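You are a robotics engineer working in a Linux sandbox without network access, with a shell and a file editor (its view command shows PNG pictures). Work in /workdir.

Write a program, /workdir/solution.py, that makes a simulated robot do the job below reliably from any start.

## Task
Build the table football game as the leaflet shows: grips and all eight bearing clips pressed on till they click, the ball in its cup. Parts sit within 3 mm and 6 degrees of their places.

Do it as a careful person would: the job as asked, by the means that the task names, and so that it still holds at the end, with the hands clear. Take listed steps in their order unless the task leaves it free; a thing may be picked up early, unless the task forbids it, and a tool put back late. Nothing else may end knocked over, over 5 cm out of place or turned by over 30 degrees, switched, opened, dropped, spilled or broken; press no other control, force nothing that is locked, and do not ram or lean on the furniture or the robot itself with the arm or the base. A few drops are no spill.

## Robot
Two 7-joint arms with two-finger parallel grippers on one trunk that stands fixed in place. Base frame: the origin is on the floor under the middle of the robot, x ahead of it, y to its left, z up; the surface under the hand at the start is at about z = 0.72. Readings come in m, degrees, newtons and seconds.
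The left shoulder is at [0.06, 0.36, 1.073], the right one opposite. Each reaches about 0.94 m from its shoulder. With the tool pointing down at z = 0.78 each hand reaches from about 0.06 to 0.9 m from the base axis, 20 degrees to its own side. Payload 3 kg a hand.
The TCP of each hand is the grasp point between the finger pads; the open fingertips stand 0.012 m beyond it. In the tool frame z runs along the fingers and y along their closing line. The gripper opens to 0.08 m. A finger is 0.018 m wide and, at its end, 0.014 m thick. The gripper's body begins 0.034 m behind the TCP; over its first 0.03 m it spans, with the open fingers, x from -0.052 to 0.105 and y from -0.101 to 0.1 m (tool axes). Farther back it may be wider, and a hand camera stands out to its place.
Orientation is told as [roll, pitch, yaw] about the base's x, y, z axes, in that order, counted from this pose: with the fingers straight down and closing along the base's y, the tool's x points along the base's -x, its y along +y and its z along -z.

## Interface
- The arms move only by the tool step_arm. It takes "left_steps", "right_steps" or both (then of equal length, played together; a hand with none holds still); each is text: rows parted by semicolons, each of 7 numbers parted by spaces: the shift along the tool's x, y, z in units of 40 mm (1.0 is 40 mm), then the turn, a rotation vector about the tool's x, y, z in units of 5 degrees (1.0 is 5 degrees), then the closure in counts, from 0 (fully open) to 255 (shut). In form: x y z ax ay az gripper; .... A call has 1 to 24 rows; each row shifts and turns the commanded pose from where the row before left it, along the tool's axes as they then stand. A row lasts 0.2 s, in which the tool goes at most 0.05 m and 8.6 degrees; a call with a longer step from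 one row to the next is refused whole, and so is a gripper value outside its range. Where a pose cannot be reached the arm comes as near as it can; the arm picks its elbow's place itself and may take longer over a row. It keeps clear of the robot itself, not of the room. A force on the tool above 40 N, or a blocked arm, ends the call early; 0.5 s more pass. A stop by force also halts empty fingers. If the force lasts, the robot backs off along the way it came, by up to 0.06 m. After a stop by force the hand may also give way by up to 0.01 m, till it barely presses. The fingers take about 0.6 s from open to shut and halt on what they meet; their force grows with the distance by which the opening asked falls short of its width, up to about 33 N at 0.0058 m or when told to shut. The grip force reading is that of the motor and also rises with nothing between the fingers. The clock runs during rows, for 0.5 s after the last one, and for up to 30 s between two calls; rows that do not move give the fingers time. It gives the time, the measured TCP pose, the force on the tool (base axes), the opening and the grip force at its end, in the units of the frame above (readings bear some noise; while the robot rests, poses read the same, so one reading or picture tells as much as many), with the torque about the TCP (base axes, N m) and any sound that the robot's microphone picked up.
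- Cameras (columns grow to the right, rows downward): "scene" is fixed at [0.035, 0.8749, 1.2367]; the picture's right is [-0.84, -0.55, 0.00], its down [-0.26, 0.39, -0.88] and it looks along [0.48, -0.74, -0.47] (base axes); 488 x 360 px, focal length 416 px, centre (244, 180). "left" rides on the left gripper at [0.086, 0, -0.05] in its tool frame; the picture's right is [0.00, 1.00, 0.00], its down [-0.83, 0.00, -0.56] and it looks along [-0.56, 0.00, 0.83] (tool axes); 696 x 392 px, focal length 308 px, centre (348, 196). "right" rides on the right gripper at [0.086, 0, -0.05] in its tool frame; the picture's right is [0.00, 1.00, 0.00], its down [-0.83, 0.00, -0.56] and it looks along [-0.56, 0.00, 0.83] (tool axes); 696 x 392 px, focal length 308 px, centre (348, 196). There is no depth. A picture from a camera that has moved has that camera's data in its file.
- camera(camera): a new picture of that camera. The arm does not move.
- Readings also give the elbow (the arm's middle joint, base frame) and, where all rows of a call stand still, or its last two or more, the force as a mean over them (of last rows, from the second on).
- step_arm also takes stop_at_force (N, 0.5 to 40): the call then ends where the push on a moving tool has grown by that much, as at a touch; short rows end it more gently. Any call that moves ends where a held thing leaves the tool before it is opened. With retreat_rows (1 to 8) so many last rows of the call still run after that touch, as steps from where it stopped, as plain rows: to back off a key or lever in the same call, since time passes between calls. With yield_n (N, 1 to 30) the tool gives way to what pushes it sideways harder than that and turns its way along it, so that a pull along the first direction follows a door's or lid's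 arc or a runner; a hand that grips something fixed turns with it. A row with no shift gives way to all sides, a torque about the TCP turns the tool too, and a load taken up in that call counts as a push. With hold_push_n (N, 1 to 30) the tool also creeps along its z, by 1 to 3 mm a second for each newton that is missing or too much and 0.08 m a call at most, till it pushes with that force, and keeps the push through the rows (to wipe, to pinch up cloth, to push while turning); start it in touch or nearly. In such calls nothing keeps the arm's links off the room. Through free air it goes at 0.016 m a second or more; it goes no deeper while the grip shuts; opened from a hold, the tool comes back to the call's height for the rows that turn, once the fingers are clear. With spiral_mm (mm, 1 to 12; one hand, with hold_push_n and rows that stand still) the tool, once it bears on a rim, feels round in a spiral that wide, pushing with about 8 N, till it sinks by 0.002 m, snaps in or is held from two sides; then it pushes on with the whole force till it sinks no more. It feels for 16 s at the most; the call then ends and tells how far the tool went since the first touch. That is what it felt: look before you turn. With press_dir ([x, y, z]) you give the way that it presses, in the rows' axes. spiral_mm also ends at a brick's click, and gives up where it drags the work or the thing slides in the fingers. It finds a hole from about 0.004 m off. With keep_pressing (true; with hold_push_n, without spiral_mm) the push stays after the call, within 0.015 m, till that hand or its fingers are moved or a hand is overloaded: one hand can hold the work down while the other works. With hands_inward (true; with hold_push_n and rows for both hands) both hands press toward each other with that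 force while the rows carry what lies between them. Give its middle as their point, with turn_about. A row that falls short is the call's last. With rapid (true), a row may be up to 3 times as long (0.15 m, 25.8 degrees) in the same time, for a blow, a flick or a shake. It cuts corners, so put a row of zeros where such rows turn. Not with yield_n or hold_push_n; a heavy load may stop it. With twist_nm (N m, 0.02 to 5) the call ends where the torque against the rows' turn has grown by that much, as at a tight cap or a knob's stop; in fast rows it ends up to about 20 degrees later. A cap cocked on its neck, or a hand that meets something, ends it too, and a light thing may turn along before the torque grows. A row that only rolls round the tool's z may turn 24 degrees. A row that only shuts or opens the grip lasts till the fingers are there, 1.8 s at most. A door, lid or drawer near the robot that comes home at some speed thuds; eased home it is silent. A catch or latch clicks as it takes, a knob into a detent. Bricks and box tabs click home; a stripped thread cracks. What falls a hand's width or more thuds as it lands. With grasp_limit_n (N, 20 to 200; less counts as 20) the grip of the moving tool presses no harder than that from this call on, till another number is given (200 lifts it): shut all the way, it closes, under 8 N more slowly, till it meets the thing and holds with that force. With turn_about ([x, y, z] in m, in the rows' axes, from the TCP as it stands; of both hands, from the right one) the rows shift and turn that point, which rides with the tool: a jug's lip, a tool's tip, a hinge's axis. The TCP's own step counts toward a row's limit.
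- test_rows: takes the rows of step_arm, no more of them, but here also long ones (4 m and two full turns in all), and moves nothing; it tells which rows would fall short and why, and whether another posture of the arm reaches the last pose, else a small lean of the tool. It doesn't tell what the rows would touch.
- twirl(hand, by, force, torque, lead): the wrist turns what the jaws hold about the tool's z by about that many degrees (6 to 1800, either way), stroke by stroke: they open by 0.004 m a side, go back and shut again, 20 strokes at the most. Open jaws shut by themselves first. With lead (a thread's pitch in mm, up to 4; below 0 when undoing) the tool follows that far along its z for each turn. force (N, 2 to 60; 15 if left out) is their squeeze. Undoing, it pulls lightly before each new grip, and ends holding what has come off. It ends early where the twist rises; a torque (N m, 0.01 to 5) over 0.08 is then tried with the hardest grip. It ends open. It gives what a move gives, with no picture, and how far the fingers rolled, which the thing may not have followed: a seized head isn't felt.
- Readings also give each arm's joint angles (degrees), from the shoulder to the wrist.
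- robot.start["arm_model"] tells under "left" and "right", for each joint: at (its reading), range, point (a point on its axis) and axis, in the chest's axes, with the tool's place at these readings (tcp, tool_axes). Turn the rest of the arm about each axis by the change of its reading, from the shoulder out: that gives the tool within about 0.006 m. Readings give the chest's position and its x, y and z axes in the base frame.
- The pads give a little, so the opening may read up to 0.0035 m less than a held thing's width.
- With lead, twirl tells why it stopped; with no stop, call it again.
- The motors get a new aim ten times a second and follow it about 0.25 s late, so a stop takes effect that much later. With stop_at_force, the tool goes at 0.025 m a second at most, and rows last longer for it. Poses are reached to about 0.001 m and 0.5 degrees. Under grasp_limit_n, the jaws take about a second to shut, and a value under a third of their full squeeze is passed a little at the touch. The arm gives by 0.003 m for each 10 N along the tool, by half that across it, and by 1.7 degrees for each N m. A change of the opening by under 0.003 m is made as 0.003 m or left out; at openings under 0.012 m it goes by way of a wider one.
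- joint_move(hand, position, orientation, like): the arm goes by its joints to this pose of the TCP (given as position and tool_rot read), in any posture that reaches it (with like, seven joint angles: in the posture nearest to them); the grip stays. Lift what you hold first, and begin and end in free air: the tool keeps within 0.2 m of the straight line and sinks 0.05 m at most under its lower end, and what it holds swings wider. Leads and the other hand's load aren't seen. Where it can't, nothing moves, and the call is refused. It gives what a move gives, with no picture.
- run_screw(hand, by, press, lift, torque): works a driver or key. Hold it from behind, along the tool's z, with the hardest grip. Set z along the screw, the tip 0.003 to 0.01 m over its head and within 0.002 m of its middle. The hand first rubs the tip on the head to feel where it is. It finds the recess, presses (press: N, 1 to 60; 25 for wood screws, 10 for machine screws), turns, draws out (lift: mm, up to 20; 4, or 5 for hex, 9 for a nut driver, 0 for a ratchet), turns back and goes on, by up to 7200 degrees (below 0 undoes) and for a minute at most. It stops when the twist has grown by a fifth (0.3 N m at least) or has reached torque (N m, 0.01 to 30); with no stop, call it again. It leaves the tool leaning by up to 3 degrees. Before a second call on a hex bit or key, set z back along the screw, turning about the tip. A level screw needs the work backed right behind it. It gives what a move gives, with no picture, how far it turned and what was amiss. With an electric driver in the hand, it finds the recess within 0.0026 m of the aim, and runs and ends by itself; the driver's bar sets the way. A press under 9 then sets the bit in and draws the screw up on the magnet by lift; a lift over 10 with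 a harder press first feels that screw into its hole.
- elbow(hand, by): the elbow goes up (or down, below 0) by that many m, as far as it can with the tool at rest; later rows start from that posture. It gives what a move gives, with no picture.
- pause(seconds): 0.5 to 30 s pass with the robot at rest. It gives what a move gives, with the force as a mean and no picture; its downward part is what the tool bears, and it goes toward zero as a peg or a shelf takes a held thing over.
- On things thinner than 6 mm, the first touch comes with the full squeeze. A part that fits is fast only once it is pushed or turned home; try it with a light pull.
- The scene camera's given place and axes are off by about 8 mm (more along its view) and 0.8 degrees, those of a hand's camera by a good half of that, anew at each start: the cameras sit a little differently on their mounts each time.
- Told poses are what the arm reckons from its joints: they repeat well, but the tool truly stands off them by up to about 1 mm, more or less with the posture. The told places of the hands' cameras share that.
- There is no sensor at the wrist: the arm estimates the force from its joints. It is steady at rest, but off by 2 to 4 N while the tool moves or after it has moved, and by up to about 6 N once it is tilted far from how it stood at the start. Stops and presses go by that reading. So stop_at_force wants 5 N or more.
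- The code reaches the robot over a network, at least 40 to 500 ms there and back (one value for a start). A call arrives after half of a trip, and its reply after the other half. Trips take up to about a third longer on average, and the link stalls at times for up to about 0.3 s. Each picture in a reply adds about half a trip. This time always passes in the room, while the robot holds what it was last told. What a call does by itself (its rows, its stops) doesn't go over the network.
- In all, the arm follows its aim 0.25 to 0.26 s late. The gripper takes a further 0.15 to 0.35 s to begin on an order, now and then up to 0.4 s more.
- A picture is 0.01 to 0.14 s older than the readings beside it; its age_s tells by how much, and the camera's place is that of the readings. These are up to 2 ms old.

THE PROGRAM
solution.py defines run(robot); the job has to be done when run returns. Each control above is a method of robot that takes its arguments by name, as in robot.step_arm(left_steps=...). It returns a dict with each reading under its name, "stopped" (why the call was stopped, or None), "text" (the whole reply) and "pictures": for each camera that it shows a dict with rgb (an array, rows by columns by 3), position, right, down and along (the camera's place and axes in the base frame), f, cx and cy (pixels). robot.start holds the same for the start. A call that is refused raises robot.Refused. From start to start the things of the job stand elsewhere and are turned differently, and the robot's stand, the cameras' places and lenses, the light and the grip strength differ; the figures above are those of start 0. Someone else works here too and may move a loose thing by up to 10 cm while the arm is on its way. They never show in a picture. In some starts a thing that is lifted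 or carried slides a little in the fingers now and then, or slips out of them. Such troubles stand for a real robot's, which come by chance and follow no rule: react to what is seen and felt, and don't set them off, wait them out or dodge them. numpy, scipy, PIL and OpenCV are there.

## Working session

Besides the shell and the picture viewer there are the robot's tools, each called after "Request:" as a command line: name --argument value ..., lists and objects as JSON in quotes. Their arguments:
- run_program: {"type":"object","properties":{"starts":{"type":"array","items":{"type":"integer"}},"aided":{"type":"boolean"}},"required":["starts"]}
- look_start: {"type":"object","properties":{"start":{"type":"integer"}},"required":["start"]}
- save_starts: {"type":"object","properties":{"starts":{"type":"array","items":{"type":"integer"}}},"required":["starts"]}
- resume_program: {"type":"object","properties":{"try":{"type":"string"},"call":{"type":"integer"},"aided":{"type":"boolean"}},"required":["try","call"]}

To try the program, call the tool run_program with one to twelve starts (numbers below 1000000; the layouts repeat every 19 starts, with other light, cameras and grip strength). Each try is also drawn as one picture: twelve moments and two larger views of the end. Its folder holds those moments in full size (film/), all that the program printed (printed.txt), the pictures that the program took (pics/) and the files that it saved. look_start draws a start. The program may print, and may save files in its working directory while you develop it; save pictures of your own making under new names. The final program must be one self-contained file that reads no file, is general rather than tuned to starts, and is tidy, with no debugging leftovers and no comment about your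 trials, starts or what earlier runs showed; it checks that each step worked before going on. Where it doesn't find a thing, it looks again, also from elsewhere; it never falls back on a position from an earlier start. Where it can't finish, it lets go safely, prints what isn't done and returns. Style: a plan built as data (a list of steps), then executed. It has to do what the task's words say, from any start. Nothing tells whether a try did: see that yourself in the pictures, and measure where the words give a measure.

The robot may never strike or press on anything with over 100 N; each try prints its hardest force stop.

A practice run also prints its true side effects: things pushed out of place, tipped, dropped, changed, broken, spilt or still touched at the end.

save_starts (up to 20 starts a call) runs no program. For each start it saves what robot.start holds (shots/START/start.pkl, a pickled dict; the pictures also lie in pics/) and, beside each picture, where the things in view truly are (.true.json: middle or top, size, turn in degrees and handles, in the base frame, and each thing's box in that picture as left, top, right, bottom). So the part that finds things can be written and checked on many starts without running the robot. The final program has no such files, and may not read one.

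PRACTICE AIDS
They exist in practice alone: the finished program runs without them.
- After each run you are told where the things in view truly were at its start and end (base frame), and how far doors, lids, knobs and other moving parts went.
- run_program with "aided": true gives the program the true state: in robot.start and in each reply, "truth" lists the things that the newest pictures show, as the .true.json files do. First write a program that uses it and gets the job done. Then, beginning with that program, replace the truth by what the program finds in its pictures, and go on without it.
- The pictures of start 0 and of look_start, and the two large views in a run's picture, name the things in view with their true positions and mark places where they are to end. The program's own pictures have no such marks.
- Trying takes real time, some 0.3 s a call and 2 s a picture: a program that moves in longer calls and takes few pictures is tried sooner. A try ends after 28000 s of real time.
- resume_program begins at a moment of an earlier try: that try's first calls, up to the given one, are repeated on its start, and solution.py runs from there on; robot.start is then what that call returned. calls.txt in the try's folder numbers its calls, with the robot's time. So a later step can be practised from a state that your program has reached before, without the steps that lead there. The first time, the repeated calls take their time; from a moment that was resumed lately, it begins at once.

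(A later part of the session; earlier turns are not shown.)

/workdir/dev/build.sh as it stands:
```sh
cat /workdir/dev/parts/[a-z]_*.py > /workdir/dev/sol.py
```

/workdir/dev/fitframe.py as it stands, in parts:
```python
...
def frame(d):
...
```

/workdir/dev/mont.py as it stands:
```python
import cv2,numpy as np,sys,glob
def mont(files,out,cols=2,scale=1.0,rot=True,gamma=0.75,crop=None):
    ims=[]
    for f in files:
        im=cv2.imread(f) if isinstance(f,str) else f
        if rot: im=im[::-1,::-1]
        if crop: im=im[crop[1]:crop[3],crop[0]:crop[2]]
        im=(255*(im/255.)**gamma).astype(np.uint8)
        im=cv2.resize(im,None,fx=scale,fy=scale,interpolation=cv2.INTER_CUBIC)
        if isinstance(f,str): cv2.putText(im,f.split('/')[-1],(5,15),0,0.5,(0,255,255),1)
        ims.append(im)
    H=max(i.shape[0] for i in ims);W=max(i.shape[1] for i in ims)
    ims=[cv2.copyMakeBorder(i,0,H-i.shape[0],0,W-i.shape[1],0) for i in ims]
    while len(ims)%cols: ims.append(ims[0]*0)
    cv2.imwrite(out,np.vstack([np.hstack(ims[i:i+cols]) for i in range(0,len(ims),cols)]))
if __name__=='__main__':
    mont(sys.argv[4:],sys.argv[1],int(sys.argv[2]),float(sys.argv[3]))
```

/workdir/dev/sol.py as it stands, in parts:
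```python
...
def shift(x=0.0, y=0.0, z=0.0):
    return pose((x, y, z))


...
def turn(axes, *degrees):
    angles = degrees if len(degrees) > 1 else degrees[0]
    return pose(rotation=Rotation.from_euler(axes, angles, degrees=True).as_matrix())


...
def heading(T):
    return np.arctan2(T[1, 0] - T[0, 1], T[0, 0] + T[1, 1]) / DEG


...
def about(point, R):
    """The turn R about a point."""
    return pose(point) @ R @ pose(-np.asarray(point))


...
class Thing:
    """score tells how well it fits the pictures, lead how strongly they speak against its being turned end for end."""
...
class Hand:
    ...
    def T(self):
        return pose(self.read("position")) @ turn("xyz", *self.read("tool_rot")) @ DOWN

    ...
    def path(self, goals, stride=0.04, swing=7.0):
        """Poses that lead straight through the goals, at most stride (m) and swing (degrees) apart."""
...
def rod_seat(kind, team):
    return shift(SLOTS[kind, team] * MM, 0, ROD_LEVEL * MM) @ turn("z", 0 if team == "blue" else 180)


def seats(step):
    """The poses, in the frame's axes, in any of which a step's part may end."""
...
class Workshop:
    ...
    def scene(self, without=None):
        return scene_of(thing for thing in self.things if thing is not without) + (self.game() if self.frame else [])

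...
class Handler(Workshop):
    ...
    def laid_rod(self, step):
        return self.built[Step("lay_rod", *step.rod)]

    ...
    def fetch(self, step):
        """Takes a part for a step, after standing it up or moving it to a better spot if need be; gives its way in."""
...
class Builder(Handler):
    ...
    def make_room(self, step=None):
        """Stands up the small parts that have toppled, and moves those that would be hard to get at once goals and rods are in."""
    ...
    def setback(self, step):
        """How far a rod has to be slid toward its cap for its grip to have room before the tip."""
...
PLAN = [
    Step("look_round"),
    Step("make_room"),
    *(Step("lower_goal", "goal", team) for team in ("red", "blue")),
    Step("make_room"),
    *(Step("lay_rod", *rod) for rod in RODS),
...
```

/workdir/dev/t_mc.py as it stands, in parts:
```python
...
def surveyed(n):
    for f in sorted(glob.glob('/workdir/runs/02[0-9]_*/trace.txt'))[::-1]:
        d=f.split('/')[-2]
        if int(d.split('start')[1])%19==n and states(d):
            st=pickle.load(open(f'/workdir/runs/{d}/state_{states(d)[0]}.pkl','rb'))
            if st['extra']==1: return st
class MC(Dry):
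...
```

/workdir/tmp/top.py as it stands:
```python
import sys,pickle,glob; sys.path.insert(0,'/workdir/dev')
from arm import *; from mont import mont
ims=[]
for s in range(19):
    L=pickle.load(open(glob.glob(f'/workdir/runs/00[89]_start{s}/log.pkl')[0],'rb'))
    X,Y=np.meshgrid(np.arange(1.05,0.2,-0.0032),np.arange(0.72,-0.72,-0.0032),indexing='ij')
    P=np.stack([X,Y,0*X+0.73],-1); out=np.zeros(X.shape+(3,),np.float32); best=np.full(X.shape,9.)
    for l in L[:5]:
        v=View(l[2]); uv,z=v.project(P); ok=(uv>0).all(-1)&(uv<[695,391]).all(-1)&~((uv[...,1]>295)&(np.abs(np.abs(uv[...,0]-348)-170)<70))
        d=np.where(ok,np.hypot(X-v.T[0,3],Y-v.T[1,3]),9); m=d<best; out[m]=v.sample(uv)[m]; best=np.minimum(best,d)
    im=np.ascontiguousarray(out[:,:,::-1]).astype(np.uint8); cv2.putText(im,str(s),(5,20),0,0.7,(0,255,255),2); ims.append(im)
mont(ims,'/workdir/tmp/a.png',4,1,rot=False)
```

```bash
cd /workdir; cat dev/parts/g_shop*
```

```text
# ---------------------------------------------------------------- the table and what is on it

LOOSE = {"goal", "grip", "clip", "ring", "ball"}
STOCK = {("goal", "red"): 1, ("goal", "blue"): 1, ("grip", "red"): 2, ("grip", "blue"): 2, ("clip", ""): 8,
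         ("ball", ""): 1, **dict.fromkeys(SLOTS, 1)}
SAFE_LEVEL, TRAVEL_LEVEL = TABLE + 0.095, TABLE + 0.15


class Workshop:
    """Keeps track of everything on the table and moves the hands over it."""

    def __init__(self, robot):
        self.readings = dict(robot.start)
        self.hands = [Hand(robot, self.readings, side) for side in SIDES]
        self.frame = None
        self.built = {}      # step: its part, in the frame's axes
        self.things = []
        self.ground = None   # points that are known to lie on the table
        self.edge = 0.0      # how far ahead the table begins
        self.fallen = set()  # names of parts that may lie in any way
        self.disproved = []  # places where a close look found nothing
        self.drawn = {}      # the frame or a rack: how far it has been drawn aside
        self.last_trip = (self.hands[0], self.hands[0].T)
        self.bad_trips = []  # hands and poses at which the present step has had trouble
        self.upset = False

    def game(self, T=None):
        T = self.frame.T if T is None else T
        return [(self.frame.shape, T)] + [(part.shape, T @ part.T) for part in self.built.values()]

    def scene(self, without=None):
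        return scene_of(thing for thing in self.things if thing is not without) + (self.game() if self.frame else [])

    def relief(self, without=None):
        ground = self.ground if without is None else np.vstack([self.ground, without.middle])
        return Relief(self.scene(without), ground)

    def other(self, hand):
        return self.hands[1 - self.hands.index(hand)]

    def hand_for(self, point):
        return self.hands[int(point[1] < 0)]

    # ---- moving

    def effort(self, hand, poses, room, lift=0.13):
        """room plus what it costs the arm to reach poses from above; infinite where it cannot."""
        across = -SIDES[hand.side] * poses[:, 1, 3]
        cost = room + np.where(across < 0.34, 6 * np.maximum(across - 0.1, 0), np.inf)
        for bad_hand, bad in self.bad_trips:
            alike = (poses[:, :3, :3] * bad[:3, :3]).sum((1, 2)) > 2.7
            cost += 1.5 * (bad_hand is hand) * alike * (np.linalg.norm(poses[:, :2, 3] - bad[:2, 3], axis=1) < 0.03)
        free = np.isfinite(cost)
        if free.any():
            postures, strain = hand.chain.solve(poses[free])
            cost[free] += np.maximum(strain, hand.chain.settle(raised(poses[free], lift), postures, 12)[1])
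        return cost

    @staticmethod
    def bulk(hand):
        return np.vstack([BODY, finger_points(80)] + ([at(hand.held.T, hand.held.shape.points)] if hand.held else []))

    def hover(self, hand, goal):
        """The pose over a goal at which the hand and its load pass over everything but the leaflet."""
        return raised(goal, max(0.03, SAFE_LEVEL - at(goal, self.bulk(hand))[:, 2].min()))

    def travel(self, hand, goal, alone=True, settle=True):
        """Up, over by the joints, and down to the goal."""
        if alone and not self.other(hand).parked:
            self.park(self.other(hand))
        self.last_trip = hand, goal
        relief, here, points = self.relief(), hand.aim, self.bulk(hand)
        distance, angle = gap(here, goal)
        if distance < 0.04 and angle < 20 and relief.clearance(np.array([here, goal]), points, 10).min() > 0:
            hand.move(goal, settle=settle)
            return
        postures = np.vstack([np.radians(hand.read("joint angles")), hand.chain.solve(goal[None])[0]])
        for level in np.arange(TRAVEL_LEVEL, TABLE + 0.45, 0.025):
            ends = np.array([raised(T, max(0, level - T[2, 3])) for T in (here, goal)])
            (higher, end), strain = hand.chain.settle(ends, postures, 15)
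            if level == TRAVEL_LEVEL or np.isfinite(strain[0]):
                top, start = ends[0], higher
            path = hand.chain.forward(np.linspace(start, end, 30))[0]
            if np.isfinite(strain[1]) and relief.clearance(path, points, 15).min() > 0.025:
                break
        else:
            raise Trouble(f"there is no clear way for the {hand.side} hand")
        if top[2, 3] > here[2, 3] + 0.003:
            hand.move(top)
        try:
            hand.swing_to(ends[1], end)
        except Refusal:
            for T, posture in zip(path[9::10], np.linspace(start, end, 30)[9::10]):
                hand.swing_to(T, posture)
        hand.move(goal, settle=settle)

    def park(self, hand):
        self.travel(hand, tool((0.4, SIDES[hand.side] * 0.54, 1.04)), alone=False)
        hand.parked = True

    def hidden(self, thing, T):
        """The share of a thing that other things hide from the camera of a hand at T."""
        eye = (T @ CAMERA)[:3, 3]
        return (cast(self.scene(thing), eye, at(thing.T, thing.shape.points) - eye)[0] < 0.97).mean()

    def look_at(self, hand, target, distances, yaws, slants, subject=None):
        """A picture of a point from the handiest of some directions, or None if there is none."""
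        poses = np.array([gazing(np.array(target), *way) for way in product(np.atleast_1d(distances), yaws, slants)])
        clear = self.relief().clearance(poses, self.bulk(hand), 20) > 0.03
        room = np.where(clear, 0.08 * np.arange(len(poses)), np.inf)
        if subject:
            room[clear] += [3 * self.hidden(subject, T) for T in poses[clear]]
        cost = self.effort(hand, poses, room, lift=max(0, TRAVEL_LEVEL - poses[:, 2, 3].min()))
        if cost.min() > 6:
            return None
        if not hand.held:
            hand.set_opening(0.08, now=False)
        self.travel(hand, poses[cost.argmin()])
        return hand.view()

    # ---- looking

    def survey(self):
        """Finds the frame, calibrates both cameras on it and lists what lies on the table."""
        views = {hand: [hand.view(self.readings["pictures"][hand.side])] for hand in self.hands}
        places = [T for T in (find_frame(seen[0]) for seen in views.values()) if T is not None]
        self.frame = Thing("frame", "", places[0]) if places else None
        self.things = [find_leaflet([seen[0] for seen in views.values()], self.scene())]
        if not places:
            self.find_frame_again(self.hands[0])
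        overviews = []
        for hand in self.hands:
            side = SIDES[hand.side]
            views[hand] += self.calibrate(hand)
            for ahead, slants in ((-0.04, (8, 16, 24)), (0.22, (24, 32, 40))):
                target = (self.frame.T[0, 3] + ahead, side * 0.36, TABLE)
                overviews.append(self.look_at(hand, target, 0.41, (0, side * 15), slants))
            views[hand][0].T = views[hand][0].told @ hand.mount_error
        overviews, witnesses = [view for view in overviews if view], sum(views.values(), [])
        self.edge = find_edge(overviews + witnesses, self.frame)
        log('edge', self.edge)  # DBG
        self.things = []
        self.note(find_things(overviews, self.game(), {"rack"}, witnesses))
        self.things.append(find_leaflet(overviews + witnesses, self.scene()))
        self.note(find_things(overviews, self.scene(), LOOSE, witnesses))
        self.search(lambda: all(self.missing(name) <= 0 for name in STOCK))

    def calibrate(self, hand):
        side = SIDES[hand.side]
        for _ in range(3):
            middle = self.frame.T[:3, 3]
            views = [self.look_at(hand, middle, distance, [side * yaw for yaw in yaws], slants) for distance, yaws, slants in (
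                (0.27, (40, 25), (36, 45, 28)), (0.34, (0, -20), (5, 15, 25)),
                (0.27, (-85, -70), (25, 15, 35)), (0.3, (-160, -145), (10, 0, 20)))]
            views = [view for view in views if view]
            mount_error, T, worst = calibrate(views, self.frame.T)
            log('calibrated', hand.side, len(views), twist(mount_error) * 1000, T[:3, 3], heading(T), worst)  # DBG
            if len(views) > 2 and worst < 8:
                hand.mount_error, self.frame.T = mount_error, T
                return views
            self.find_frame_again(hand)
        raise Trouble(f"the {hand.side} camera could not be calibrated")

    def plausible(self, thing):
        """Whether a find lies on the work place, does not float and is no mistake that has been made before."""
        racks = [rack.T[1, 3] for rack in self.stock(("rack", ""))]
        middle = np.mean(racks) if len(racks) == 2 else self.frame.T[1, 3]
        x, y, _ = thing.middle
        again = thing.score < 0.75 and any(np.linalg.norm(thing.middle - place) < 0.015 for place in self.disproved)
        if again or not (self.edge - 0.005 < x < 1.0 and abs(y - middle) < 0.58) or (thing.kind == "rack" and len(racks) > 1):
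            return False
        bearers = Relief(scene_of(other for other in self.things if other.kind != "leaflet") + self.game())
        return thing.kind in MEN or bearers.clearance(thing.T[None], thing.shape.points, 3)[0] < 0.012

    def note(self, things):
        for thing in sorted(things, key=lambda thing: -thing.score):
            if self.plausible(thing):
                self.things.append(thing)
        log('noted', ' '.join(f'{t.team[:1]}{t.kind}:{t.score:.2f}@{t.T[0,3]*1000:.0f},{t.T[1,3]*1000:.0f}' + ('' if t in self.things else '(no)') for t in things))  # DBG
        if self.ground is None or not self.built:
            sure = [self.frame] + [thing for thing in self.things if thing.kind in ("rack", *LOOSE) and thing.score > 0.7]
            self.ground = np.vstack([at(thing.T, thing.shape.points) for thing in sure] + ([] if self.ground is None else [self.ground]))
            self.ground[:, 0] = np.maximum(self.ground[:, 0], self.edge + 0.04)

    def stock(self, name, least=0.5):
        return [thing for thing in self.things if thing.name == name and thing.score > least]

    def missing(self, name, least=0.7):
        """How many parts of a name are not accounted for."""
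        return STOCK[name] - len(self.stock(name, least)) - sum(part.name == name for part in self.built.values())

    def search(self, enough, start=None, turn_by=0):
        """Looks the table over, piece by piece and outward from a point, till there is enough."""
        start = self.frame.T[:3, 3] if start is None else start
        points = self.frame.T[:2, 3] + list(product((0, -0.2, 0.2), (0.2, -0.2, 0.42, -0.42, 0)))
        for point in sorted(points, key=lambda point: np.linalg.norm(point - start[:2])):
            if enough():
                return
            self.look_again(point, turn_by)

    def look_again(self, point, turn_by=0):
        """Brings the list of things up to date around a point."""
        hand = self.hand_for(point)
        side = SIDES[hand.side]
        views = [self.look_at(hand, (*point[:2], TABLE), 0.3, [side * (yaw + turn_by) for yaw in yaws], (15, 25, 5, 35, 45))
                 for yaws in ((-90, -70, -110), (0, 20, -20))]
        views = [view for view in views if view]
        for view in views:  # DBG
            show(view, self.scene(), 'again')  # DBG
        if any(self.frame_has_moved(view) for view in views):
            self.find_frame_again(hand)
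        for thing in [thing for thing in self.things if thing.kind != "leaflet" and np.linalg.norm(thing.middle[:2] - point[:2]) < 0.25]:
            steady = thing.kind not in LOOSE and thing.name not in self.fallen
            if confirm(thing, views, self.scene(thing)) < (0.25 if steady else 0.4):
                log('gone', thing.kind, thing.T[:3, 3], thing.score)  # DBG
                self.things.remove(thing)
        for name in sorted(self.fallen):
            for _ in range(self.missing(name)):
                thing = find_fallen(views, self.scene(), *name)
                if not thing or not self.plausible(thing):
                    break
                self.examine(thing)
        self.note(find_things(views, self.scene(), {"rack"}))
        for thing in sorted(find_things(views, self.scene(), LOOSE), key=lambda thing: -thing.score):
            wanted = thing.name in STOCK and self.missing(thing.name) > 0
            if wanted and self.fallen and self.plausible(thing):
                self.examine(thing)
            elif wanted or thing.score > 0.7:
                self.note([thing])

    def examine(self, thing):
        """Looks closely, from all round, at a part that may lie in any way, and lists what is there in its place."""
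        hand, size = self.hand_for(thing.middle), np.ptp(thing.shape.points)
        self.things = [other for other in self.things if other is not thing and not (other.kind in LOOSE and overlaps(other, [thing]))]
        self.things.append(thing)
        views = [self.look_at(hand, thing.middle, np.add((0.13, 0.18, 0.23), size / 2), SIDES[hand.side] * np.add(yaw, (0, 22, -22)), (45, 33, 20), thing)
                 for yaw in (-160, -80, 0, 75)]
        self.things.remove(thing)
        views = [view for view in views if view]
        found = len(views) > 1 and find_fallen(views, self.scene(), *thing.name, thing)
        log('examined', thing.name, thing.middle, thing.rest, len(views), '->', *((found.middle, found.rest, found.score, found.lead, tilt_truth(hand, found)) if found else ()))  # DBG
        for view in views:  # DBG
            show(view, scene_of([found or thing]), f'exam{views.index(view)}')  # DBG
        if found and self.plausible(found):
            self.things.append(found)
        else:
            self.disproved.append(thing.middle)

    def find_frame_again(self, hand):
        side = SIDES[hand.side]
        x, y = self.frame.T[:2, 3] if self.frame else (0.55, 0)
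        for target, yaws in (((x, y), (-60, -90, -30, 0)), ((x, y), (0, 30)), ((0.45, 0), (-30, 0)), ((0.7, 0), (-90, -120))):
            view = self.look_at(hand, (*target, TABLE), 0.38, [side * yaw for yaw in yaws], (15, 25, 34))
            T = view and find_frame(view, self.built.values())
            if T is not None:
                self.frame = self.frame or Thing("frame", "", T)
                self.frame.T = T
                log('frame found again', T[:3, 3], heading(T))  # DBG
                return
        raise Trouble("the frame is not to be seen")

    def fit_frame(self, view, load=()):
        others = [*scene_of(self.things), *self.game()[1:], *load]
        return fit([view], self.frame.shape, self.frame.T, spread(3, 1, 0.15, 1.5), (12, 8, 5, 3, 2, 2), others)

    def frame_has_moved(self, view):
        result = self.fit_frame(view)
        return result.count > 150 and result.score < (0.5 if result.count > 300 else 0.3)

    def measure_frame(self, hand, view):
        """The frame's pose as a close view has it, or None if the frame was not where it had been."""
        result = self.fit_frame(view, hand.load())
        if result.count < 350:
            facing = heading(hand.aim @ DOWN)
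            target = (self.frame.T[:3, 3] + [*hand.aim[:2, 3], TABLE + 0.1]) / 2
            view = self.look_at(hand, target, 0.24, facing + np.array([0, 30, -30, 180]), (30, 20, 40, 10)) or view
            result = self.fit_frame(view, hand.load())
        log('frame', f'{result.score:.2f}', result.count, twist(inv(self.frame.T) @ result.T) * 1000)  # DBG
        show(view, self.game(result.T) + hand.load(), 'frame')  # DBG
        if result.score < 0.6 or result.count < 200:
            self.find_frame_again(hand)
            return None
        self.frame.T = levelled(result.T)
        return result.T

    def inspect(self, thing, view):
        """Measures a loose thing in a close view; tells whether it is there and is what it was taken for."""
        others = self.scene(thing)
        before = thing.T  # DBG

        def rough(shape, T):
            return fit([view], shape, T, spread(xy=4, yaw=10), (12, 8, 5, 3, 2), others, pose(thing.middle))

        best = rough(thing.shape, thing.T)
        if best.score < 0.8 and thing.kind in LOOSE:
            turned = [rough(thing.shape, about(thing.middle, turn("z", yaw)) @ thing.T) for yaw in (20, -20, 45, -45, 90)]
            best = max(best, *turned, key=lambda result: result.score)
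        if thing.kind == "clip":
            ring = rough(model("ring"), shift(*thing.middle[:2], TABLE))
            if ring.score > best.score:
                thing.kind, best = "ring", ring
        thing.T, thing.score = best.T, 0
        confirm(thing, [view], others)
        log('inspect', thing.kind, f'{thing.score:.2f}', f'{thing.lead:.0f}', twist(inv(before) @ thing.T) * 1000)  # DBG
        show(view, [(thing.shape, thing.T)], thing.kind)  # DBG
        return thing.score > 0.55
```

```bash
cd /workdir; cat dev/parts/e_arm*; ls runs | tail -20
```

```text
# ---------------------------------------------------------------- arms

CAMERA = shift(0.0855, 0, -0.0505) @ turn("y", -34.1) @ turn("z", 90)
PAD = 3 * MM


def gazing(target, distance, yaw, slant):
    """The tool pose at which the hand camera looks at a point, slant degrees off the vertical."""
    camera = tool((0, 0, 0), yaw, 34.1 - slant) @ CAMERA
    return tool(target - distance * camera[:3, 2] - camera[:3, 3], yaw, 34.1 - slant)


class Chain:
    """The kinematics of one arm; all methods work on stacks of postures (radians)."""

    SEEDS = np.radians([[a, -20 if a else 0, -a, 130, -a, 50, wrist] for a in (0, 60, -60) for wrist in (-160, -45, 70)])

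    def __init__(self, arm_model, chest):
        self.zero, self.limits = np.radians(arm_model["at"]), np.radians(arm_model["range"]).T
        self.axes, self.points = np.array(arm_model["axis"]), np.array(arm_model["point"]) + chest
        self.axes /= np.linalg.norm(self.axes, axis=1, keepdims=True)
        self.tool = pose(np.array(arm_model["tcp"]) + chest,
                         Rotation.from_matrix(np.transpose(arm_model["tool_axes"])).as_matrix())

    def forward(self, Q):
        """The tool's poses, and the joints' axes and points."""
        T, axes, points = np.tile(np.eye(4), (len(Q), 1, 1)), [], []
        for axis, point, angles in zip(self.axes, self.points, (Q - self.zero).T):
            axes.append(T[:, :3, :3] @ axis)
            points.append(T[:, :3, :3] @ point + T[:, :3, 3])
            T[:, :3, :3] = T[:, :3, :3] @ Rotation.from_rotvec(np.outer(angles, axis)).as_matrix()
            T[:, :3, 3] = points[-1] - T[:, :3, :3] @ point
        return T @ self.tool, np.stack(axes, 1), np.stack(points, 1)

    def strain(self, Q):
        """How twisted and how near their limits the joints are, and the slope of that."""
        low, high = np.maximum(0, 1 - (Q - self.limits[0]) / 0.4), np.maximum(0, 1 - (self.limits[1] - Q) / 0.4)
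        weights = np.array([0.1, 0, 0.25, 0, 0.25, 0, 0])
        return (weights * Q ** 2 + 4 * (low ** 3 + high ** 3)).sum(1), 2 * weights * Q + 30 * (high ** 2 - low ** 2)

    def settle(self, goals, Q, rounds=35):
        """Postures near Q that reach the goals, and their strain (infinite where they fall short)."""
        for left in range(rounds, 0, -1):
            T, axes, points = self.forward(Q)
            turns = Rotation.from_matrix(goals[:, :3, :3] @ T[:, :3, :3].transpose(0, 2, 1)).as_rotvec()
            miss = np.c_[goals[:, :3, 3] - T[:, :3, 3], 0.3 * turns][..., None]
            Jt = np.concatenate([np.cross(axes, T[:, None, :3, 3] - points), 0.3 * axes], 2)
            J = Jt.transpose(0, 2, 1)
            ease = -np.clip(0.08 * self.strain(Q)[1], -0.2, 0.2)[..., None] * (left > 5)
            step = (Jt @ np.linalg.solve(J @ Jt + 1e-5 * np.eye(6), miss - J @ ease) + ease)[..., 0]
            step /= np.maximum(1, np.abs(step).max(1, keepdims=True) / 0.4)
            Q = np.clip(Q + step, self.limits[0] + 0.03, self.limits[1] - 0.03)
        return Q, np.where(np.linalg.norm(miss, axis=(1, 2)) < 0.002, self.strain(Q)[0], np.inf)

    def solve(self, goals):
        """The least strained posture for each goal."""
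        count = len(self.SEEDS)
        Q, strain = self.settle(np.repeat(goals, count, 0), np.tile(self.SEEDS, (len(goals), 1)))
        best = strain.reshape(-1, count).argmin(1) + count * np.arange(len(goals))
        return Q[best], strain[best]


def filled(solids, spacing):
    """Points all through four-sided solids."""
    points = []
    for solid in solids:
        corners = solid.points[[0, 1, 3, 2, 4, 5, 7, 6]].reshape(2, 2, 2, 3)
        for axis in range(3):
            count = int(np.linalg.norm(np.diff(corners, axis=axis), axis=-1).max() / spacing) + 2
            corners = np.linspace(corners.take(0, axis), corners.take(1, axis), count, axis=axis)
        points.append(corners.reshape(-1, 3))
    return np.vstack(points)


BODY = filled([Solid(rectangle(-20, 20, -101, 101, -34), rectangle(-32, 32, -104, 104, -115), "white"),
               box(-53, -28, -17, 17, -83, -44, "black"), box(75, 113, -16, 16, -85, -49, "black"),
               box(25, 75, -6, 6, -105, -72, "black")], 0.012)
BODY = np.vstack([BODY, filled([box(-60, 60, -75, 75, -230, -115, "white")], 0.04)])


@cache
def finger_points(opening_mm):
    inner = opening_mm / 2
    return filled([solid for y in (-1, 1) for solid in (
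        box(-9, 9, y * inner, y * (inner + 14.5), -5, 12, "black"),
        Solid(rectangle(-9, 9, y * (inner + 8), y * (inner + 14.5), -5),
              rectangle(-12, 12, y * (inner + 14), y * (inner + 32), -34), "white"))], 0.004)


class Relief:
    """The height of whatever stands on the table, on a 1 mm grid. Far from the known ground, something is assumed to."""

    CORNER, SIZE = np.array([0.0, -1.0]), (1400, 2000)

    def __init__(self, scene, ground=None):
        self.heights, self.grown = np.full(self.SIZE, TABLE, np.float32), {}
        if ground is not None:
            self.heights += 0.08
            cv2.polylines(self.heights, [self.hull(ground)], True, TABLE, 220)
            cv2.fillConvexPoly(self.heights, self.hull(ground), TABLE)
        bodies = [at(T, solid.points) for shape, T in scene for solid in shape.solids]
        for points in sorted(bodies, key=lambda points: points[:, 2].max()):
            cv2.fillConvexPoly(self.heights, self.hull(points), float(points[:, 2].max()))

    def hull(self, points):
        return cv2.convexHull(np.round((points[:, :2] - self.CORNER)[:, ::-1] / MM).astype(np.int32))

    def free_spots(self, ground, near, count=24):
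        """Points of the known ground with much room around them and not far from a point."""
        room, headroom = (cv2.distanceTransform((self.heights < TABLE + height).astype(np.uint8), cv2.DIST_L2, 3)[::10, ::10]
                          for height in (0.002, 0.03))
        inside = cv2.fillConvexPoly(np.zeros(self.SIZE, np.uint8), self.hull(ground), 1)[::10, ::10]
        places = np.moveaxis(np.indices(room.shape), 0, -1) * 0.01 + self.CORNER
        merit = np.minimum(room, 55) / 12 + np.minimum(headroom, 125) / 25 - np.linalg.norm(places - near[:2], axis=2) / 0.12
        merit[(room < 36) | (cv2.erode(inside, np.ones((3, 3))) == 0)] = -np.inf
        spots = []
        while len(spots) < count and merit.max() > -np.inf:
            spots.append(places[np.unravel_index(merit.argmax(), merit.shape)])
            merit[np.linalg.norm(places - spots[-1], axis=2) < 0.045] = -np.inf
        return spots

    def clearance(self, poses, points, margin_mm):
        """For each pose, how high the points stay over the relief widened by the margin."""
        if margin_mm not in self.grown:
            self.grown[margin_mm] = cv2.dilate(self.heights, np.ones((2 * margin_mm + 1,) * 2))
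        placed = points @ poses[:, :3, :3].transpose(0, 2, 1) + poses[:, None, :3, 3]
        cells = np.clip(((placed[..., :2] - self.CORNER) / MM + 0.5).astype(int), 0, np.subtract(self.SIZE, 1))
        return (placed[..., 2] - self.grown[margin_mm][cells[..., 0], cells[..., 1]]).min(1)

    def crowding(self, poses, openings):
        """0 where the hand has ample room, more where it has little, infinite where it would touch."""
        cost, openings = np.zeros(len(poses)), np.round(np.divide(openings, MM))
        for opening, (finger_margin, body_margin, price) in product(np.unique(openings), ((1, 5, np.inf), (3, 9, 1.0), (6, 16, 0.3))):
            free = np.flatnonzero(np.isfinite(cost) & (openings == opening))
            touches = ((self.clearance(poses[free], finger_points(opening), finger_margin) < 1.5 * MM)
                       | (self.clearance(poses[free], BODY, body_margin) < (body_margin - 1) * MM))
            cost[free[touches]] += price
        return cost


class Hand:
    """One arm with its gripper and camera. aim is the pose that it was last told, T the measured one."""

    def __init__(self, robot, readings, side):
        self.robot, self.readings, self.side = robot, readings, side
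        self.chain = Chain(readings["arm_model"][side], readings["chest position"])
        self.mount_error, self.closure = np.eye(4), 0
        self.aim, self.held = self.T, None
        self.parked = self.clicked = False

    def read(self, name):
        return np.array(self.readings[f"{self.side}_{name}"])

    @property
    def T(self):
        return pose(self.read("position")) @ turn("xyz", *self.read("tool_rot")) @ DOWN

    @property
    def opening(self):
        return float(self.read("grip_width"))

    @property
    def force(self):
        return self.read("contact_force")

    @property
    def slipped(self):
        return bool(self.held) and self.opening < self.held.grasp.least

    def load(self):
        """The held part, as a scene."""
        return [(self.held.shape, self.T @ self.held.T)] if self.held else []

    def call(self, control, **arguments):
        try:
            reply = getattr(self.robot, control)(**arguments)
        except self.robot.Refused as refusal:
            raise Refusal(f"{control} was refused: {refusal}") from refusal
        self.readings.update(reply)
        self.clicked |= any(sound in str(reply.get("heard")) for sound in ("snap", "click"))
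        return reply

    def path(self, goals, stride=0.04, swing=7.0):
        """Poses that lead straight through the goals, at most stride (m) and swing (degrees) apart."""
        poses = []
        for start, goal in zip([self.aim, *goals], goals):
            distance, angle = gap(start, goal)
            count = int(max(distance / stride, angle / swing)) + 1
            poses += [start @ nudge(twist(inv(start) @ goal) * k / count) for k in range(1, count + 1)]
        return poses

    def play(self, poses, **options):
        """Runs one row for each pose, in several calls if they are many; gives the last reply."""
        for first in range(0, len(poses), 24):
            way = [self.aim, *poses[first:first + 24]]
            rows = [twist(inv(a) @ b) / np.repeat([0.04, 5 * DEG], 3) for a, b in zip(way, way[1:])]
            text = "; ".join(" ".join(f"{value:.5f}" for value in row) + f" {self.closure}" for row in rows)
            reply = self.call("step_arm", **{f"{self.side}_steps": text}, **options)
            self.aim = way[-1]
            if reply["stopped"]:
                fine, here = [a @ nudge(twist(inv(a) @ b) * k) for a, b in zip(way, way[1:]) for k in np.linspace(0, 1, 200)], self.T
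                self.aim = min(fine, key=lambda T: np.linalg.norm(T[:3, 3] - here[:3, 3]))
                break
        return reply

    def move(self, *goals, stride=0.04, settle=False):
        """Through free air."""
        self.parked = False
        reply = self.play(self.path(goals, stride) + [goals[-1]] * (2 if settle else 0))
        distance, angle = gap(self.T, goals[-1])
        if reply["stopped"] or distance > 0.012 or angle > 4:
            self.aim = self.T
            raise Trouble(f"the {self.side} hand fell short by {distance / MM:.0f} mm ({reply['stopped']})")

    def feel(self, goal, stride=0.02, force=6):
        """Slowly toward a goal; tells whether a touch ended it."""
        self.parked = False
        return bool(self.play(self.path([goal], stride), stop_at_force=force)["stopped"])

    def approach(self, goal):
        """Slowly through a narrow place. A single touch may be noise in the force."""
        if self.feel(goal, force=8) and self.feel(goal, force=8):
            raise Trouble(f"the {self.side} hand has met something")

    def set_opening(self, opening, now=True):
        self.closure = int(np.clip(round(255 * (1 - opening / 0.08)), 0, 255))
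        if now:
            self.play([self.aim])

    def swing_to(self, goal, posture):
        """By the joints, in the given posture."""
        self.parked = False
        orientation = Rotation.from_matrix((goal @ DOWN)[:3, :3]).as_euler("xyz", degrees=True)
        reply = self.call("joint_move", hand=self.side, position=goal[:3, 3].tolist(),
                          orientation=orientation.tolist(), like=np.degrees(posture).tolist())
        self.aim = self.T if reply["stopped"] else goal
        if reply["stopped"]:
            raise Trouble(f"the {self.side} arm was stopped: {reply['stopped']}")

    def view(self, picture=None):
        picture = picture or self.call("camera", camera=self.side)["pictures"][self.side]
        return View(picture, self.mount_error, [(fingers_model(self.opening), self.T)])


030_start206
030_start207
030_start209
030_start212
030_start213
030_start214
030_start215
030_start216
031_start300
031_start301
031_start302
031_start303
031_start304
031_start305
031_start306
031_start307
031_start308
031_start309
031_start310
031_start311
```

```bash
cd /workdir; cat runs/031_start300/printed.txt; ls runs/031_start300 runs/031_start300/film; tail -30 runs/031_start300/calls.txt | cut -c1-200; echo; cat runs/031_start304/printed.txt; ls runs/031_start304/film;  cat dev/top.py dev/off.py
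```

```text
press red grip on the red keeper rod: no hand can reach the place of the grip
press red grip on the red keeper rod: no hand can reach the place of the grip
press red grip on the red keeper rod: no hand can reach the place of the grip
press red grip on the red keeper rod: no hand can reach the place of the grip
press red grip on the red keeper rod: no hand can reach the place of the grip
press red grip on the red keeper rod: no hand can reach the place of the grip
Not done: press red grip on the red keeper rod; press red grip on the red striker rod; press blue grip on the blue striker rod; press blue grip on the blue keeper rod; straighten rods; place ball; straighten rods
runs/031_start300:
calls.txt
film
film.png
pics
printed.txt
solution.py

runs/031_start300/film:
00_0s.png
01_43s.png
02_91s.png
03_133s.png
04_196s.png
05_245s.png
06_340s.png
07_421s.png
08_582s.png
09_794s.png
10_881s.png
11_1012s.png
610 958.5 s camera
611 960.4 s joint_move
612 961.5 s step_arm
613 961.6 s camera
614 966.9 s joint_move
615 968.0 s step_arm
616 972.7 s joint_move
617 973.9 s step_arm
618 974.0 s camera
619 976.4 s step_arm
620 981.2 s joint_move
621 982.4 s step_arm
622 984.6 s joint_move
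623 986.6 s step_arm
624 986.6 s camera
625 988.5 s joint_move
626 989.7 s step_arm
627 989.7 s camera
628 995.6 s joint_move
629 996.8 s step_arm
630 996.8 s camera
631 999.4 s step_arm
632 1001.7 s joint_move
633 1002.8 s step_arm
634 1002.9 s camera
635 1004.8 s joint_move
636 1005.9 s step_arm
637 1006.0 s camera
638 1010.7 s joint_move
639 1011.8 s step_arm

make room: the left arm was stopped: stopped (left hand): the held thing left the tool; the commanded pose is now the measured one
press clip on the red striker rod at the wall without the cup: the right arm was stopped: stopped (right hand): the held thing left the tool; the commanded pose is now the measured one
press blue grip on the blue keeper rod: no hand can reach the place of the grip
press blue grip on the blue keeper rod: no hand can reach the place of the grip
press blue grip on the blue keeper rod: no hand can reach the place of the grip
press blue grip on the blue keeper rod: no hand can reach the place of the grip
press blue grip on the blue keeper rod: no hand can reach the place of the grip
press blue grip on the blue keeper rod: no hand can reach the place of the grip
Not done: press blue grip on the blue keeper rod; straighten rods; place ball; straighten rods
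00_0s.png
01_48s.png
02_125s.png
03_204s.png
04_321s.png
05_496s.png
06_755s.png
07_933s.png
08_1160s.png
09_1439s.png
10_1774s.png
11_2134s.png
import sys; sys.path.insert(0,'/workdir/dev')
from off import *
def world(s):
    W=[Thing(*w) for w in pickle.load(open(f'/workdir/tmp/world{s}.pkl','rb'))]
    return [t for t in W if t.kind in('frame','leaflet','rack','keeper','striker') or (t.score>0.56 and abs(t.T[1,3])<0.6)]
def top(scene,px=0.5,label='',extra=()):
    im=np.full((int(800*px),int(1300*px),3),128,np.uint8)
    solids=[(at(T,s.points),s.paint) for sh,T in scene for s in sh.solids]
    def P(p): return np.round(np.c_[(0.65-p[:,1]),(1.0-p[:,0])]*1000*px*16).astype(np.int32)
    for p,c in sorted(solids,key=lambda a:a[0][:,2].max()):
        cv2.fillConvexPoly(im,cv2.convexHull(P(p)),tuple(RGB[c][::-1].tolist()),cv2.LINE_AA,4)
    for p in extra: cv2.polylines(im,[P(p)],True,(0,255,255),1,cv2.LINE_AA,4)
    cv2.putText(im,label,(5,20),0,0.7,(0,255,255),2)
    return im
if __name__=='__main__':
    ims=[top(scene_of(world(s)),0.4,str(s)) for s in range(19)]
    mont(ims[:12],'/workdir/tmp/a.png',3,1,False,1)
    mont(ims[12:],'/workdir/tmp/b.png',3,1,False,1)
import sys,pickle,glob,time; sys.path.insert(0,'/workdir/dev')
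from sol import *
from mont import mont
np.set_printoptions(precision=3,suppress=True,linewidth=200)
def survey(s): return pickle.load(open(glob.glob(f'/workdir/runs/00[89]_start{s}/log.pkl')[0],'rb'))
def tcp(r,side): return pose(r[side+'_position'])@turn('xyz',*r[side+'_tool_rot'])@DOWN
def view_of(e,fix=np.eye(4)):
    side,r,p,t=e
    return View(p,fix,[(fingers_model(r[side+'_grip_width']),tcp(r,side))])
def draw(view, things, scale=2, creases=True, gamma=0.8):
    im = (255 * (view.image[:, :, ::-1] / 255.) ** gamma).astype(np.uint8)
    im = cv2.resize(im, None, fx=scale, fy=scale, interpolation=cv2.INTER_CUBIC)
    for k, (shape, T) in enumerate(things):
        o = view.outline(shape, T, things[:k] + things[k + 1:], spacing=2.5, creases=creases)
        for uv, p in zip(o.pixels, o.paints):
            cv2.circle(im, tuple(int(v) for v in ((uv + 0.5) * scale - 0.5) * 16), 10, (0, 255, 255) if p[0] != p[1] else (255, 0, 255), -1, cv2.LINE_AA, 4)
    return im
def showmaps(v):
    im=np.full(v.image.shape,110.)
    for n,c in dict(red=(0,0,255),blue=(255,60,0),green=(0,200,0),wood=(60,170,220),black=(0,0,0),white=(255,255,255)).items():
        im+=v.colours[n][...,None]*(np.array(c)-110.)
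    im[v.covered(v.hand)]*=0.6
    return np.clip(im,0,255).astype(np.uint8)
def residuals(view,shape,T,others,scale=2,reach=4,creases=False):
    im = (255 * (view.image[:, :, ::-1] / 255.) ** 0.8).astype(np.uint8)
    im = cv2.resize(im, None, fx=scale, fy=scale, interpolation=cv2.INTER_CUBIC)
    o=view.search(view.outline(shape,T,others,creases=creases),reach)
    for uv,n,d,s in zip(o.pixels,o.normals,o.offsets,o.strength):
        P=lambda p: tuple(int(v) for v in ((p + 0.5) * scale - 0.5) * 16)
        c=(255,0,255) if s<6 else (0,255,0) if abs(d)<0.6 else (0,255,255) if abs(d)<1.2 else (0,0,255)
        cv2.circle(im,P(uv),14,c,-1,cv2.LINE_AA,4)
        if s>=6 and abs(d)>0.6: cv2.line(im,P(uv),P(uv+n*d*4),c,1,cv2.LINE_AA,4)
    return im
def recall(folder,n,state):
    """(shop, hand, view) for camera call n of a recorded run; state = (folder,n) of a saved state"""
    import harness,sol
    st=pickle.load(open(glob.glob(f'/workdir/runs/{state[0]}*/state_{state[1]}.pkl')[0],'rb'))
    L=harness.load(glob.glob(f'/workdir/runs/{folder}')[0])
    last=max(int(l.split()[0]) for l in open(glob.glob(f'/workdir/runs/{folder}/trace.txt')[0]) if l[0].isdigit())
    k=len(L)-1-(last-n)
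    class R: start=dict(st['readings']); Refused=Exception
    shop=Workshop(R); shop.__dict__.update(st['shop'])
    for h,d in zip(shop.hands,st['hands']): h.__dict__.update(d)
    for name,a,r in L[1:k+1]:
        if isinstance(r,dict): shop.readings.update({x:y for x,y in r.items() if x!='pictures'})
    name,a,r=L[k]; hand=shop.hands[a['camera']=='right']
    return shop,hand,hand.view(harness.unpack(r)['pictures'][hand.side])
def states(folder):
    return sorted(int(f.split('_')[-1][:-4]) for f in glob.glob(glob.glob(f'/workdir/runs/{folder}')[0]+'/state_*.pkl'))
_L={}
def shop_at(folder,n,cls=None):
    """Builder with the last state saved before call n, readings up to n; plus hand and view if n is a camera call"""
    import harness,sol
    path=glob.glob(f'/workdir/runs/{folder}')[0]
    k0=max([k for k in states(folder) if k<=n] or [states(folder)[0]])
    st=pickle.load(open(f'{path}/state_{k0}.pkl','rb'))
    if path not in _L: _L[path]=harness.load(path)
    L=_L[path]
    last=max(int(l.split()[0]) for l in open(path+'/trace.txt') if l[0].isdigit())
    k=len(L)-1-(last-n)
    class R: start=dict(st['readings']); Refused=Exception
    shop=(cls or Builder)(R); shop.__dict__.update(st['shop'])
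    for h,d in zip(shop.hands,st['hands']): h.__dict__.update(d)
    for name,a,r in L[1:k+1]:
        if isinstance(r,dict): shop.readings.update({x:y for x,y in r.items() if x!='pictures'})
    name,a,r=L[k]
    if name!='camera': return shop,None,None
    hand=shop.hands[a['camera']=='right']
    return shop,hand,hand.view(harness.unpack(r)['pictures'][hand.side])
def cams(folder):
    return [int(l.split()[0]) for l in open(glob.glob(f'/workdir/runs/{folder}/trace.txt')[0]) if l[0].isdigit() and l.split()[1]=='camera']
def wire(im,view,pts,color=(0,255,255),scale=1):
    pts=np.array(pts); P=np.vstack([np.linspace(a,b,40) for a,b in zip(pts,np.roll(pts,-1,0))])
    uv,d=view.project(P)
    for p in uv[d>0.03]: cv2.circle(im,tuple(int(x) for x in np.clip((p+.5)*scale,-1e4,1e4)),1,color,-1)
```

View /workdir/runs/031_start300/film.png

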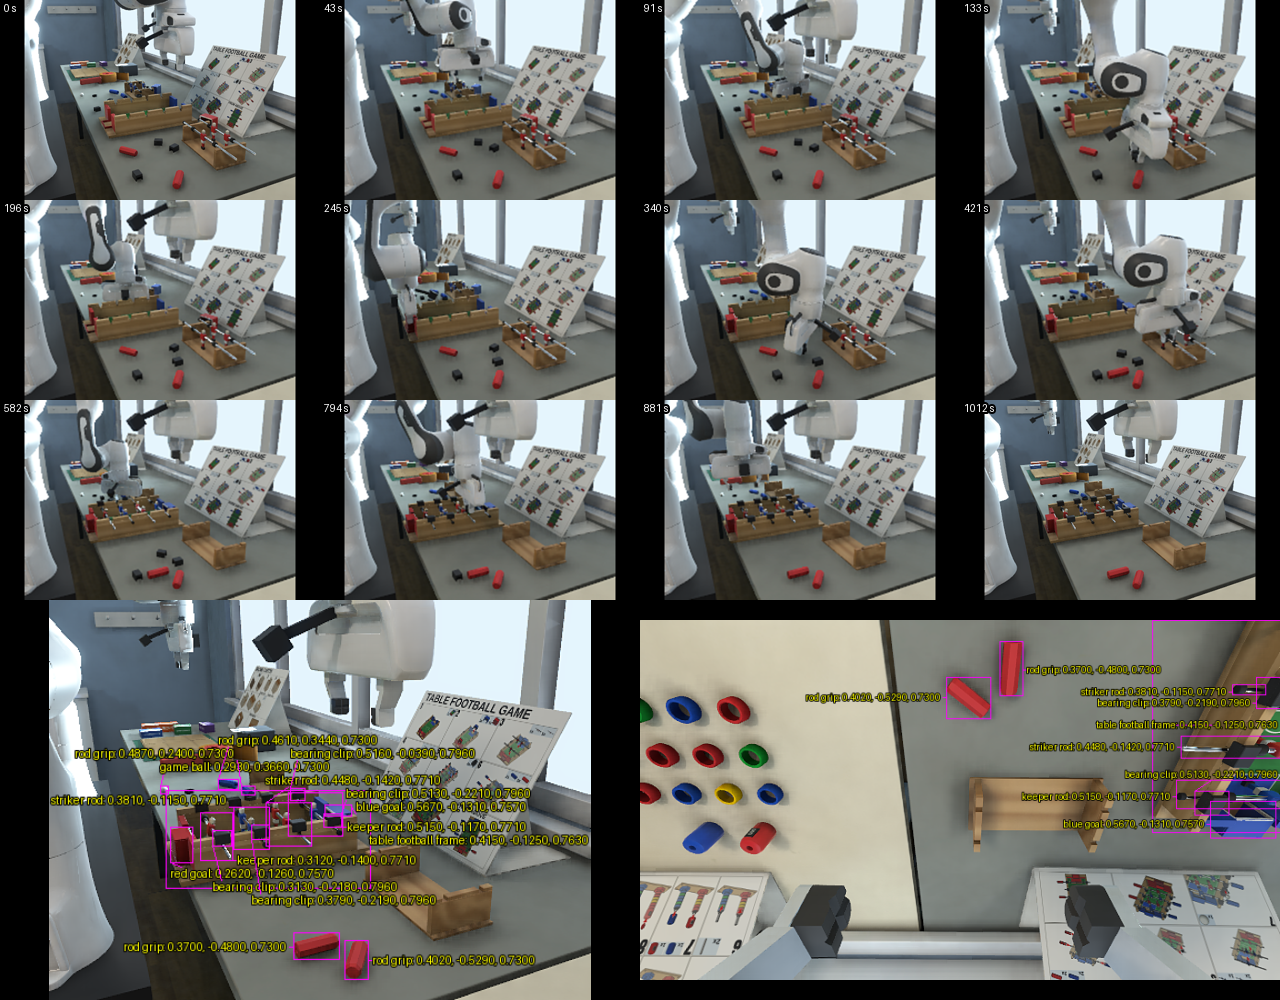

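View /workdir/runs/031_start304/film.png

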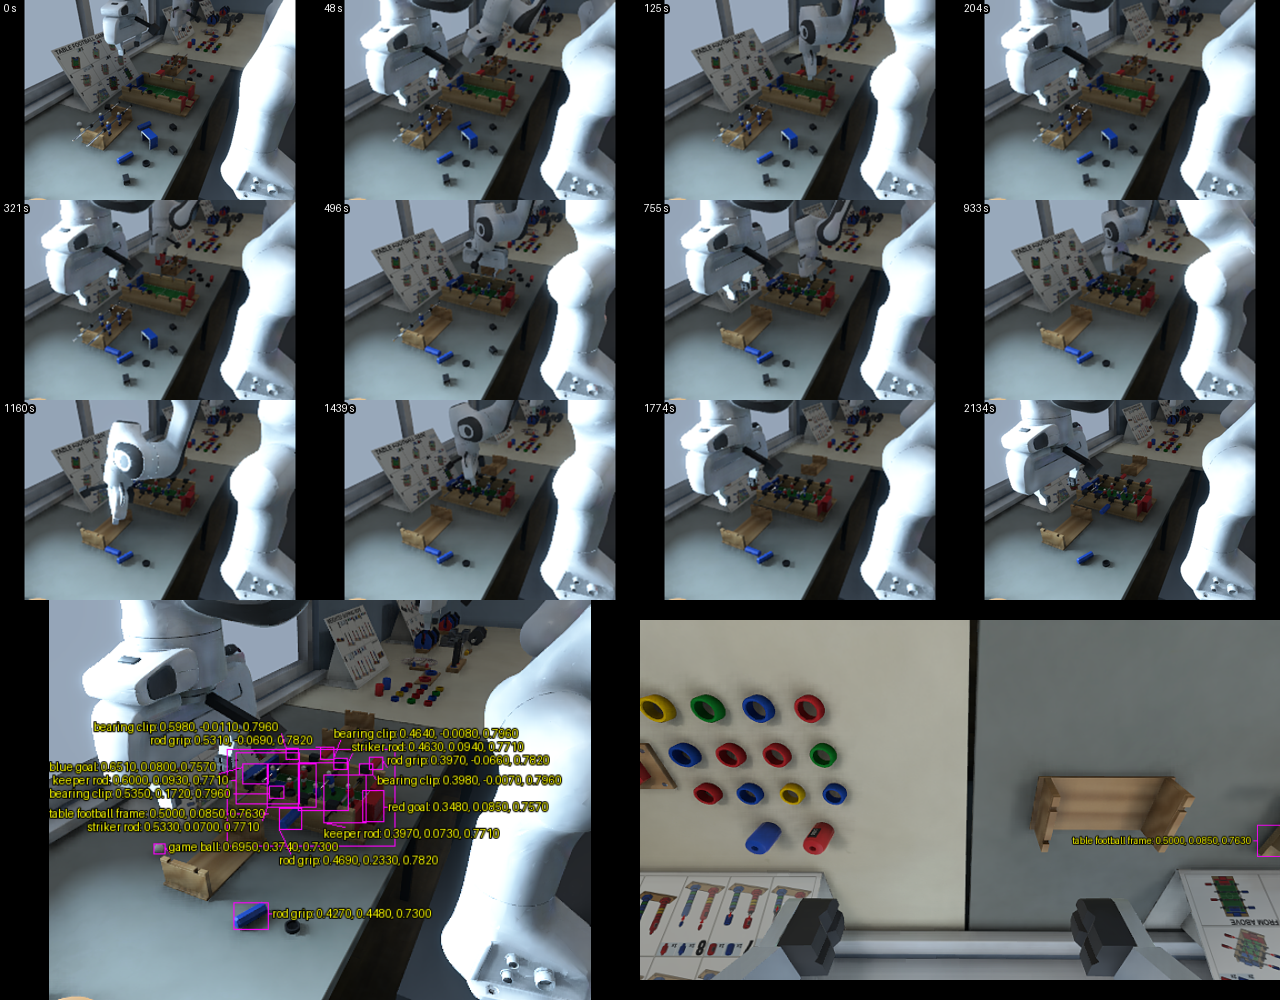

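```bash
cd /workdir; export OMP_NUM_THREADS=1 OPENBLAS_NUM_THREADS=1; sh dev/build.sh; cat > dev/t_300.py <<'E'
import sys; sys.path.insert(0,'/workdir/dev')
from t_mc import *
def setup(n,xy,dyaw=0):
    st=surveyed(n)
    class R: start=dict(st['readings']); Refused=Exception
    shop=MC(R); shop.__dict__.update(st['shop']); shop.edge=getattr(shop,'edge',0) or .25
    print('frame',shop.frame.T[:2,3],heading(shop.frame.T),'edge',shop.edge)
    for t in shop.things: print('  ',t.name,t.middle,round(heading(t.T)),round(t.score,2))
    shop.frame.T=shift(*(np.array(xy)-shop.frame.T[:2,3]))@about(shop.frame.middle,turn('z',dyaw))@shop.frame.T
    return shop
def go(shop):
    for step in PLAN:
        try:
            if step.action=='make_room': shop.make_room(step)
            if not step.kind: continue
            if step.kind=='grip': print(step,'setback',shop.setback(step)); shop.laid_rod(step).T=rod_seat(*step.rod)@shift(y=-shop.setback(step))
            way=shop.fetch(step); way.hand.held=None; shop.built[step]=Thing(step.kind,step.team,seats(step)[0])
            if step.kind=='grip': print('   ',way.hand.side,way.cost)
        except Trouble as e: print(step,e)
    print(shop.out)
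if __name__=='__main__':
    ims=[]
    for n,xy in ((15,(.415,-.125)),(0,(.5,.085))):
        shop=setup(n,xy); go(shop); ims.append(top(shop.scene(),0.7))
    mont(ims,'/workdir/tmp/a.png',2,1,False,1)
E
python dev/t_300.py
```

```text
frame [ 0.478 -0.117] -1.3346352576593783 edge 0.2580000000000001
   ('keeper', 'red') [ 0.54  -0.425  0.775] 180 0.83
   ('striker', 'red') [ 0.6   -0.425  0.775] 180 0.83
   ('striker', 'blue') [0.54  0.246 0.775] 0 0.82
   ('keeper', 'blue') [0.6   0.246 0.775] 0 0.78
   ('rack', '') [ 0.57  -0.425  0.749] 0 0.69
   ('rack', '') [0.569 0.246 0.749] 0 0.69
   ('leaflet', '') [ 0.795 -0.195  0.854] -2 186.07
   ('grip', 'red') [ 0.333 -0.337  0.73 ] -143 0.95
   ('grip', 'blue') [0.461 0.344 0.73 ] 33 0.95
   ('ring', '') [0.355 0.336 0.724] 0 0.93
   ('clip', '') [0.324 0.1   0.729] 14 0.93
   ('clip', '') [ 0.439 -0.317  0.729] 149 0.92
   ('clip', '') [0.571 0.083 0.729] 20 0.91
   ('clip', '') [ 0.468 -0.374  0.729] 22 0.91
   ('clip', '') [0.408 0.075 0.729] 62 0.9
   ('grip', 'blue') [0.487 0.241 0.73 ] 3 0.89
   ('grip', 'red') [ 0.401 -0.531  0.73 ] 143 0.88
   ('goal', 'blue') [0.663 0.231 0.744] 134 0.86
   ('clip', '') [0.437 0.025 0.729] -21 0.86
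   ('clip', '') [0.406 0.198 0.729] 49 0.85
   ('goal', 'red') [ 0.657 -0.278  0.744] -161 0.81
   ('ball', '') [0.293 0.367 0.73 ] 0 0.8
   ('clip', '') [ 0.316 -0.467  0.729] 94 0.76
press red grip on the red keeper rod setback 0
press red grip on the red keeper rod no hand can reach the place of the grip
press red grip on the red striker rod setback 0
    right 0.1371626351880847
press blue grip on the blue striker rod setback 0
    left 0.12706680407305299
press blue grip on the blue keeper rod setback 0
    left 0.028030089087241552
 <gr2.0> <cl0.4> <cl1.4> <cl1.2> <cl0.8> <cl0.0> <cl2.0>
frame [0.499 0.042] -0.6612843289175219 edge 0.2540000000000001
   ('striker', 'red') [ 0.601 -0.324  0.775] -180 0.9
   ('keeper', 'red') [ 0.541 -0.324  0.775] -180 0.88
   ('keeper', 'blue') [0.598 0.345 0.775] 0 0.84
   ('striker', 'blue') [0.538 0.345 0.775] 0 0.83
   ('rack', '') [0.568 0.345 0.749] 0 0.72
   ('rack', '') [ 0.571 -0.324  0.749] 0 0.57
   ('leaflet', '') [0.787 0.076 0.854] 0 261.28
   ('grip', 'blue') [0.452 0.272 0.73 ] -30 0.96
   ('grip', 'red') [ 0.446 -0.314  0.73 ] 169 0.94
   ('clip', '') [0.344 0.23  0.729] 151 0.92
   ('clip', '') [0.672 0.223 0.729] 112 0.92
   ('clip', '') [0.375 0.519 0.729] 134 0.91
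   ('clip', '') [ 0.479 -0.131  0.729] 74 0.91
   ('clip', '') [ 0.43  -0.202  0.729] 52 0.9
   ('goal', 'red') [ 0.585 -0.154  0.744] -3 0.89
   ('grip', 'red') [ 0.318 -0.265  0.73 ] -171 0.89
   ('clip', '') [ 0.398 -0.281  0.729] 166 0.87
   ('clip', '') [ 0.49  -0.389  0.729] 29 0.86
   ('goal', 'blue') [0.389 0.346 0.744] 61 0.85
   ('clip', '') [0.295 0.347 0.729] 148 0.85
   ('ball', '') [0.694 0.374 0.73 ] 0 0.79
   ('grip', 'blue') [0.425 0.448 0.73 ] 156 0.76
   ('ring', '') [0.353 0.435 0.724] 0 0.63
press red grip on the red keeper rod setback 0
    right 0.0366348309920153
press red grip on the red striker rod setback 0
    right 0.020891156302821613
press blue grip on the blue striker rod setback 0
    left 0.06867420486630842
press blue grip on the blue keeper rod setback 0
    left 1.5682254228486072
 <gr4.9> <cl2.2> <gr2.2>
```

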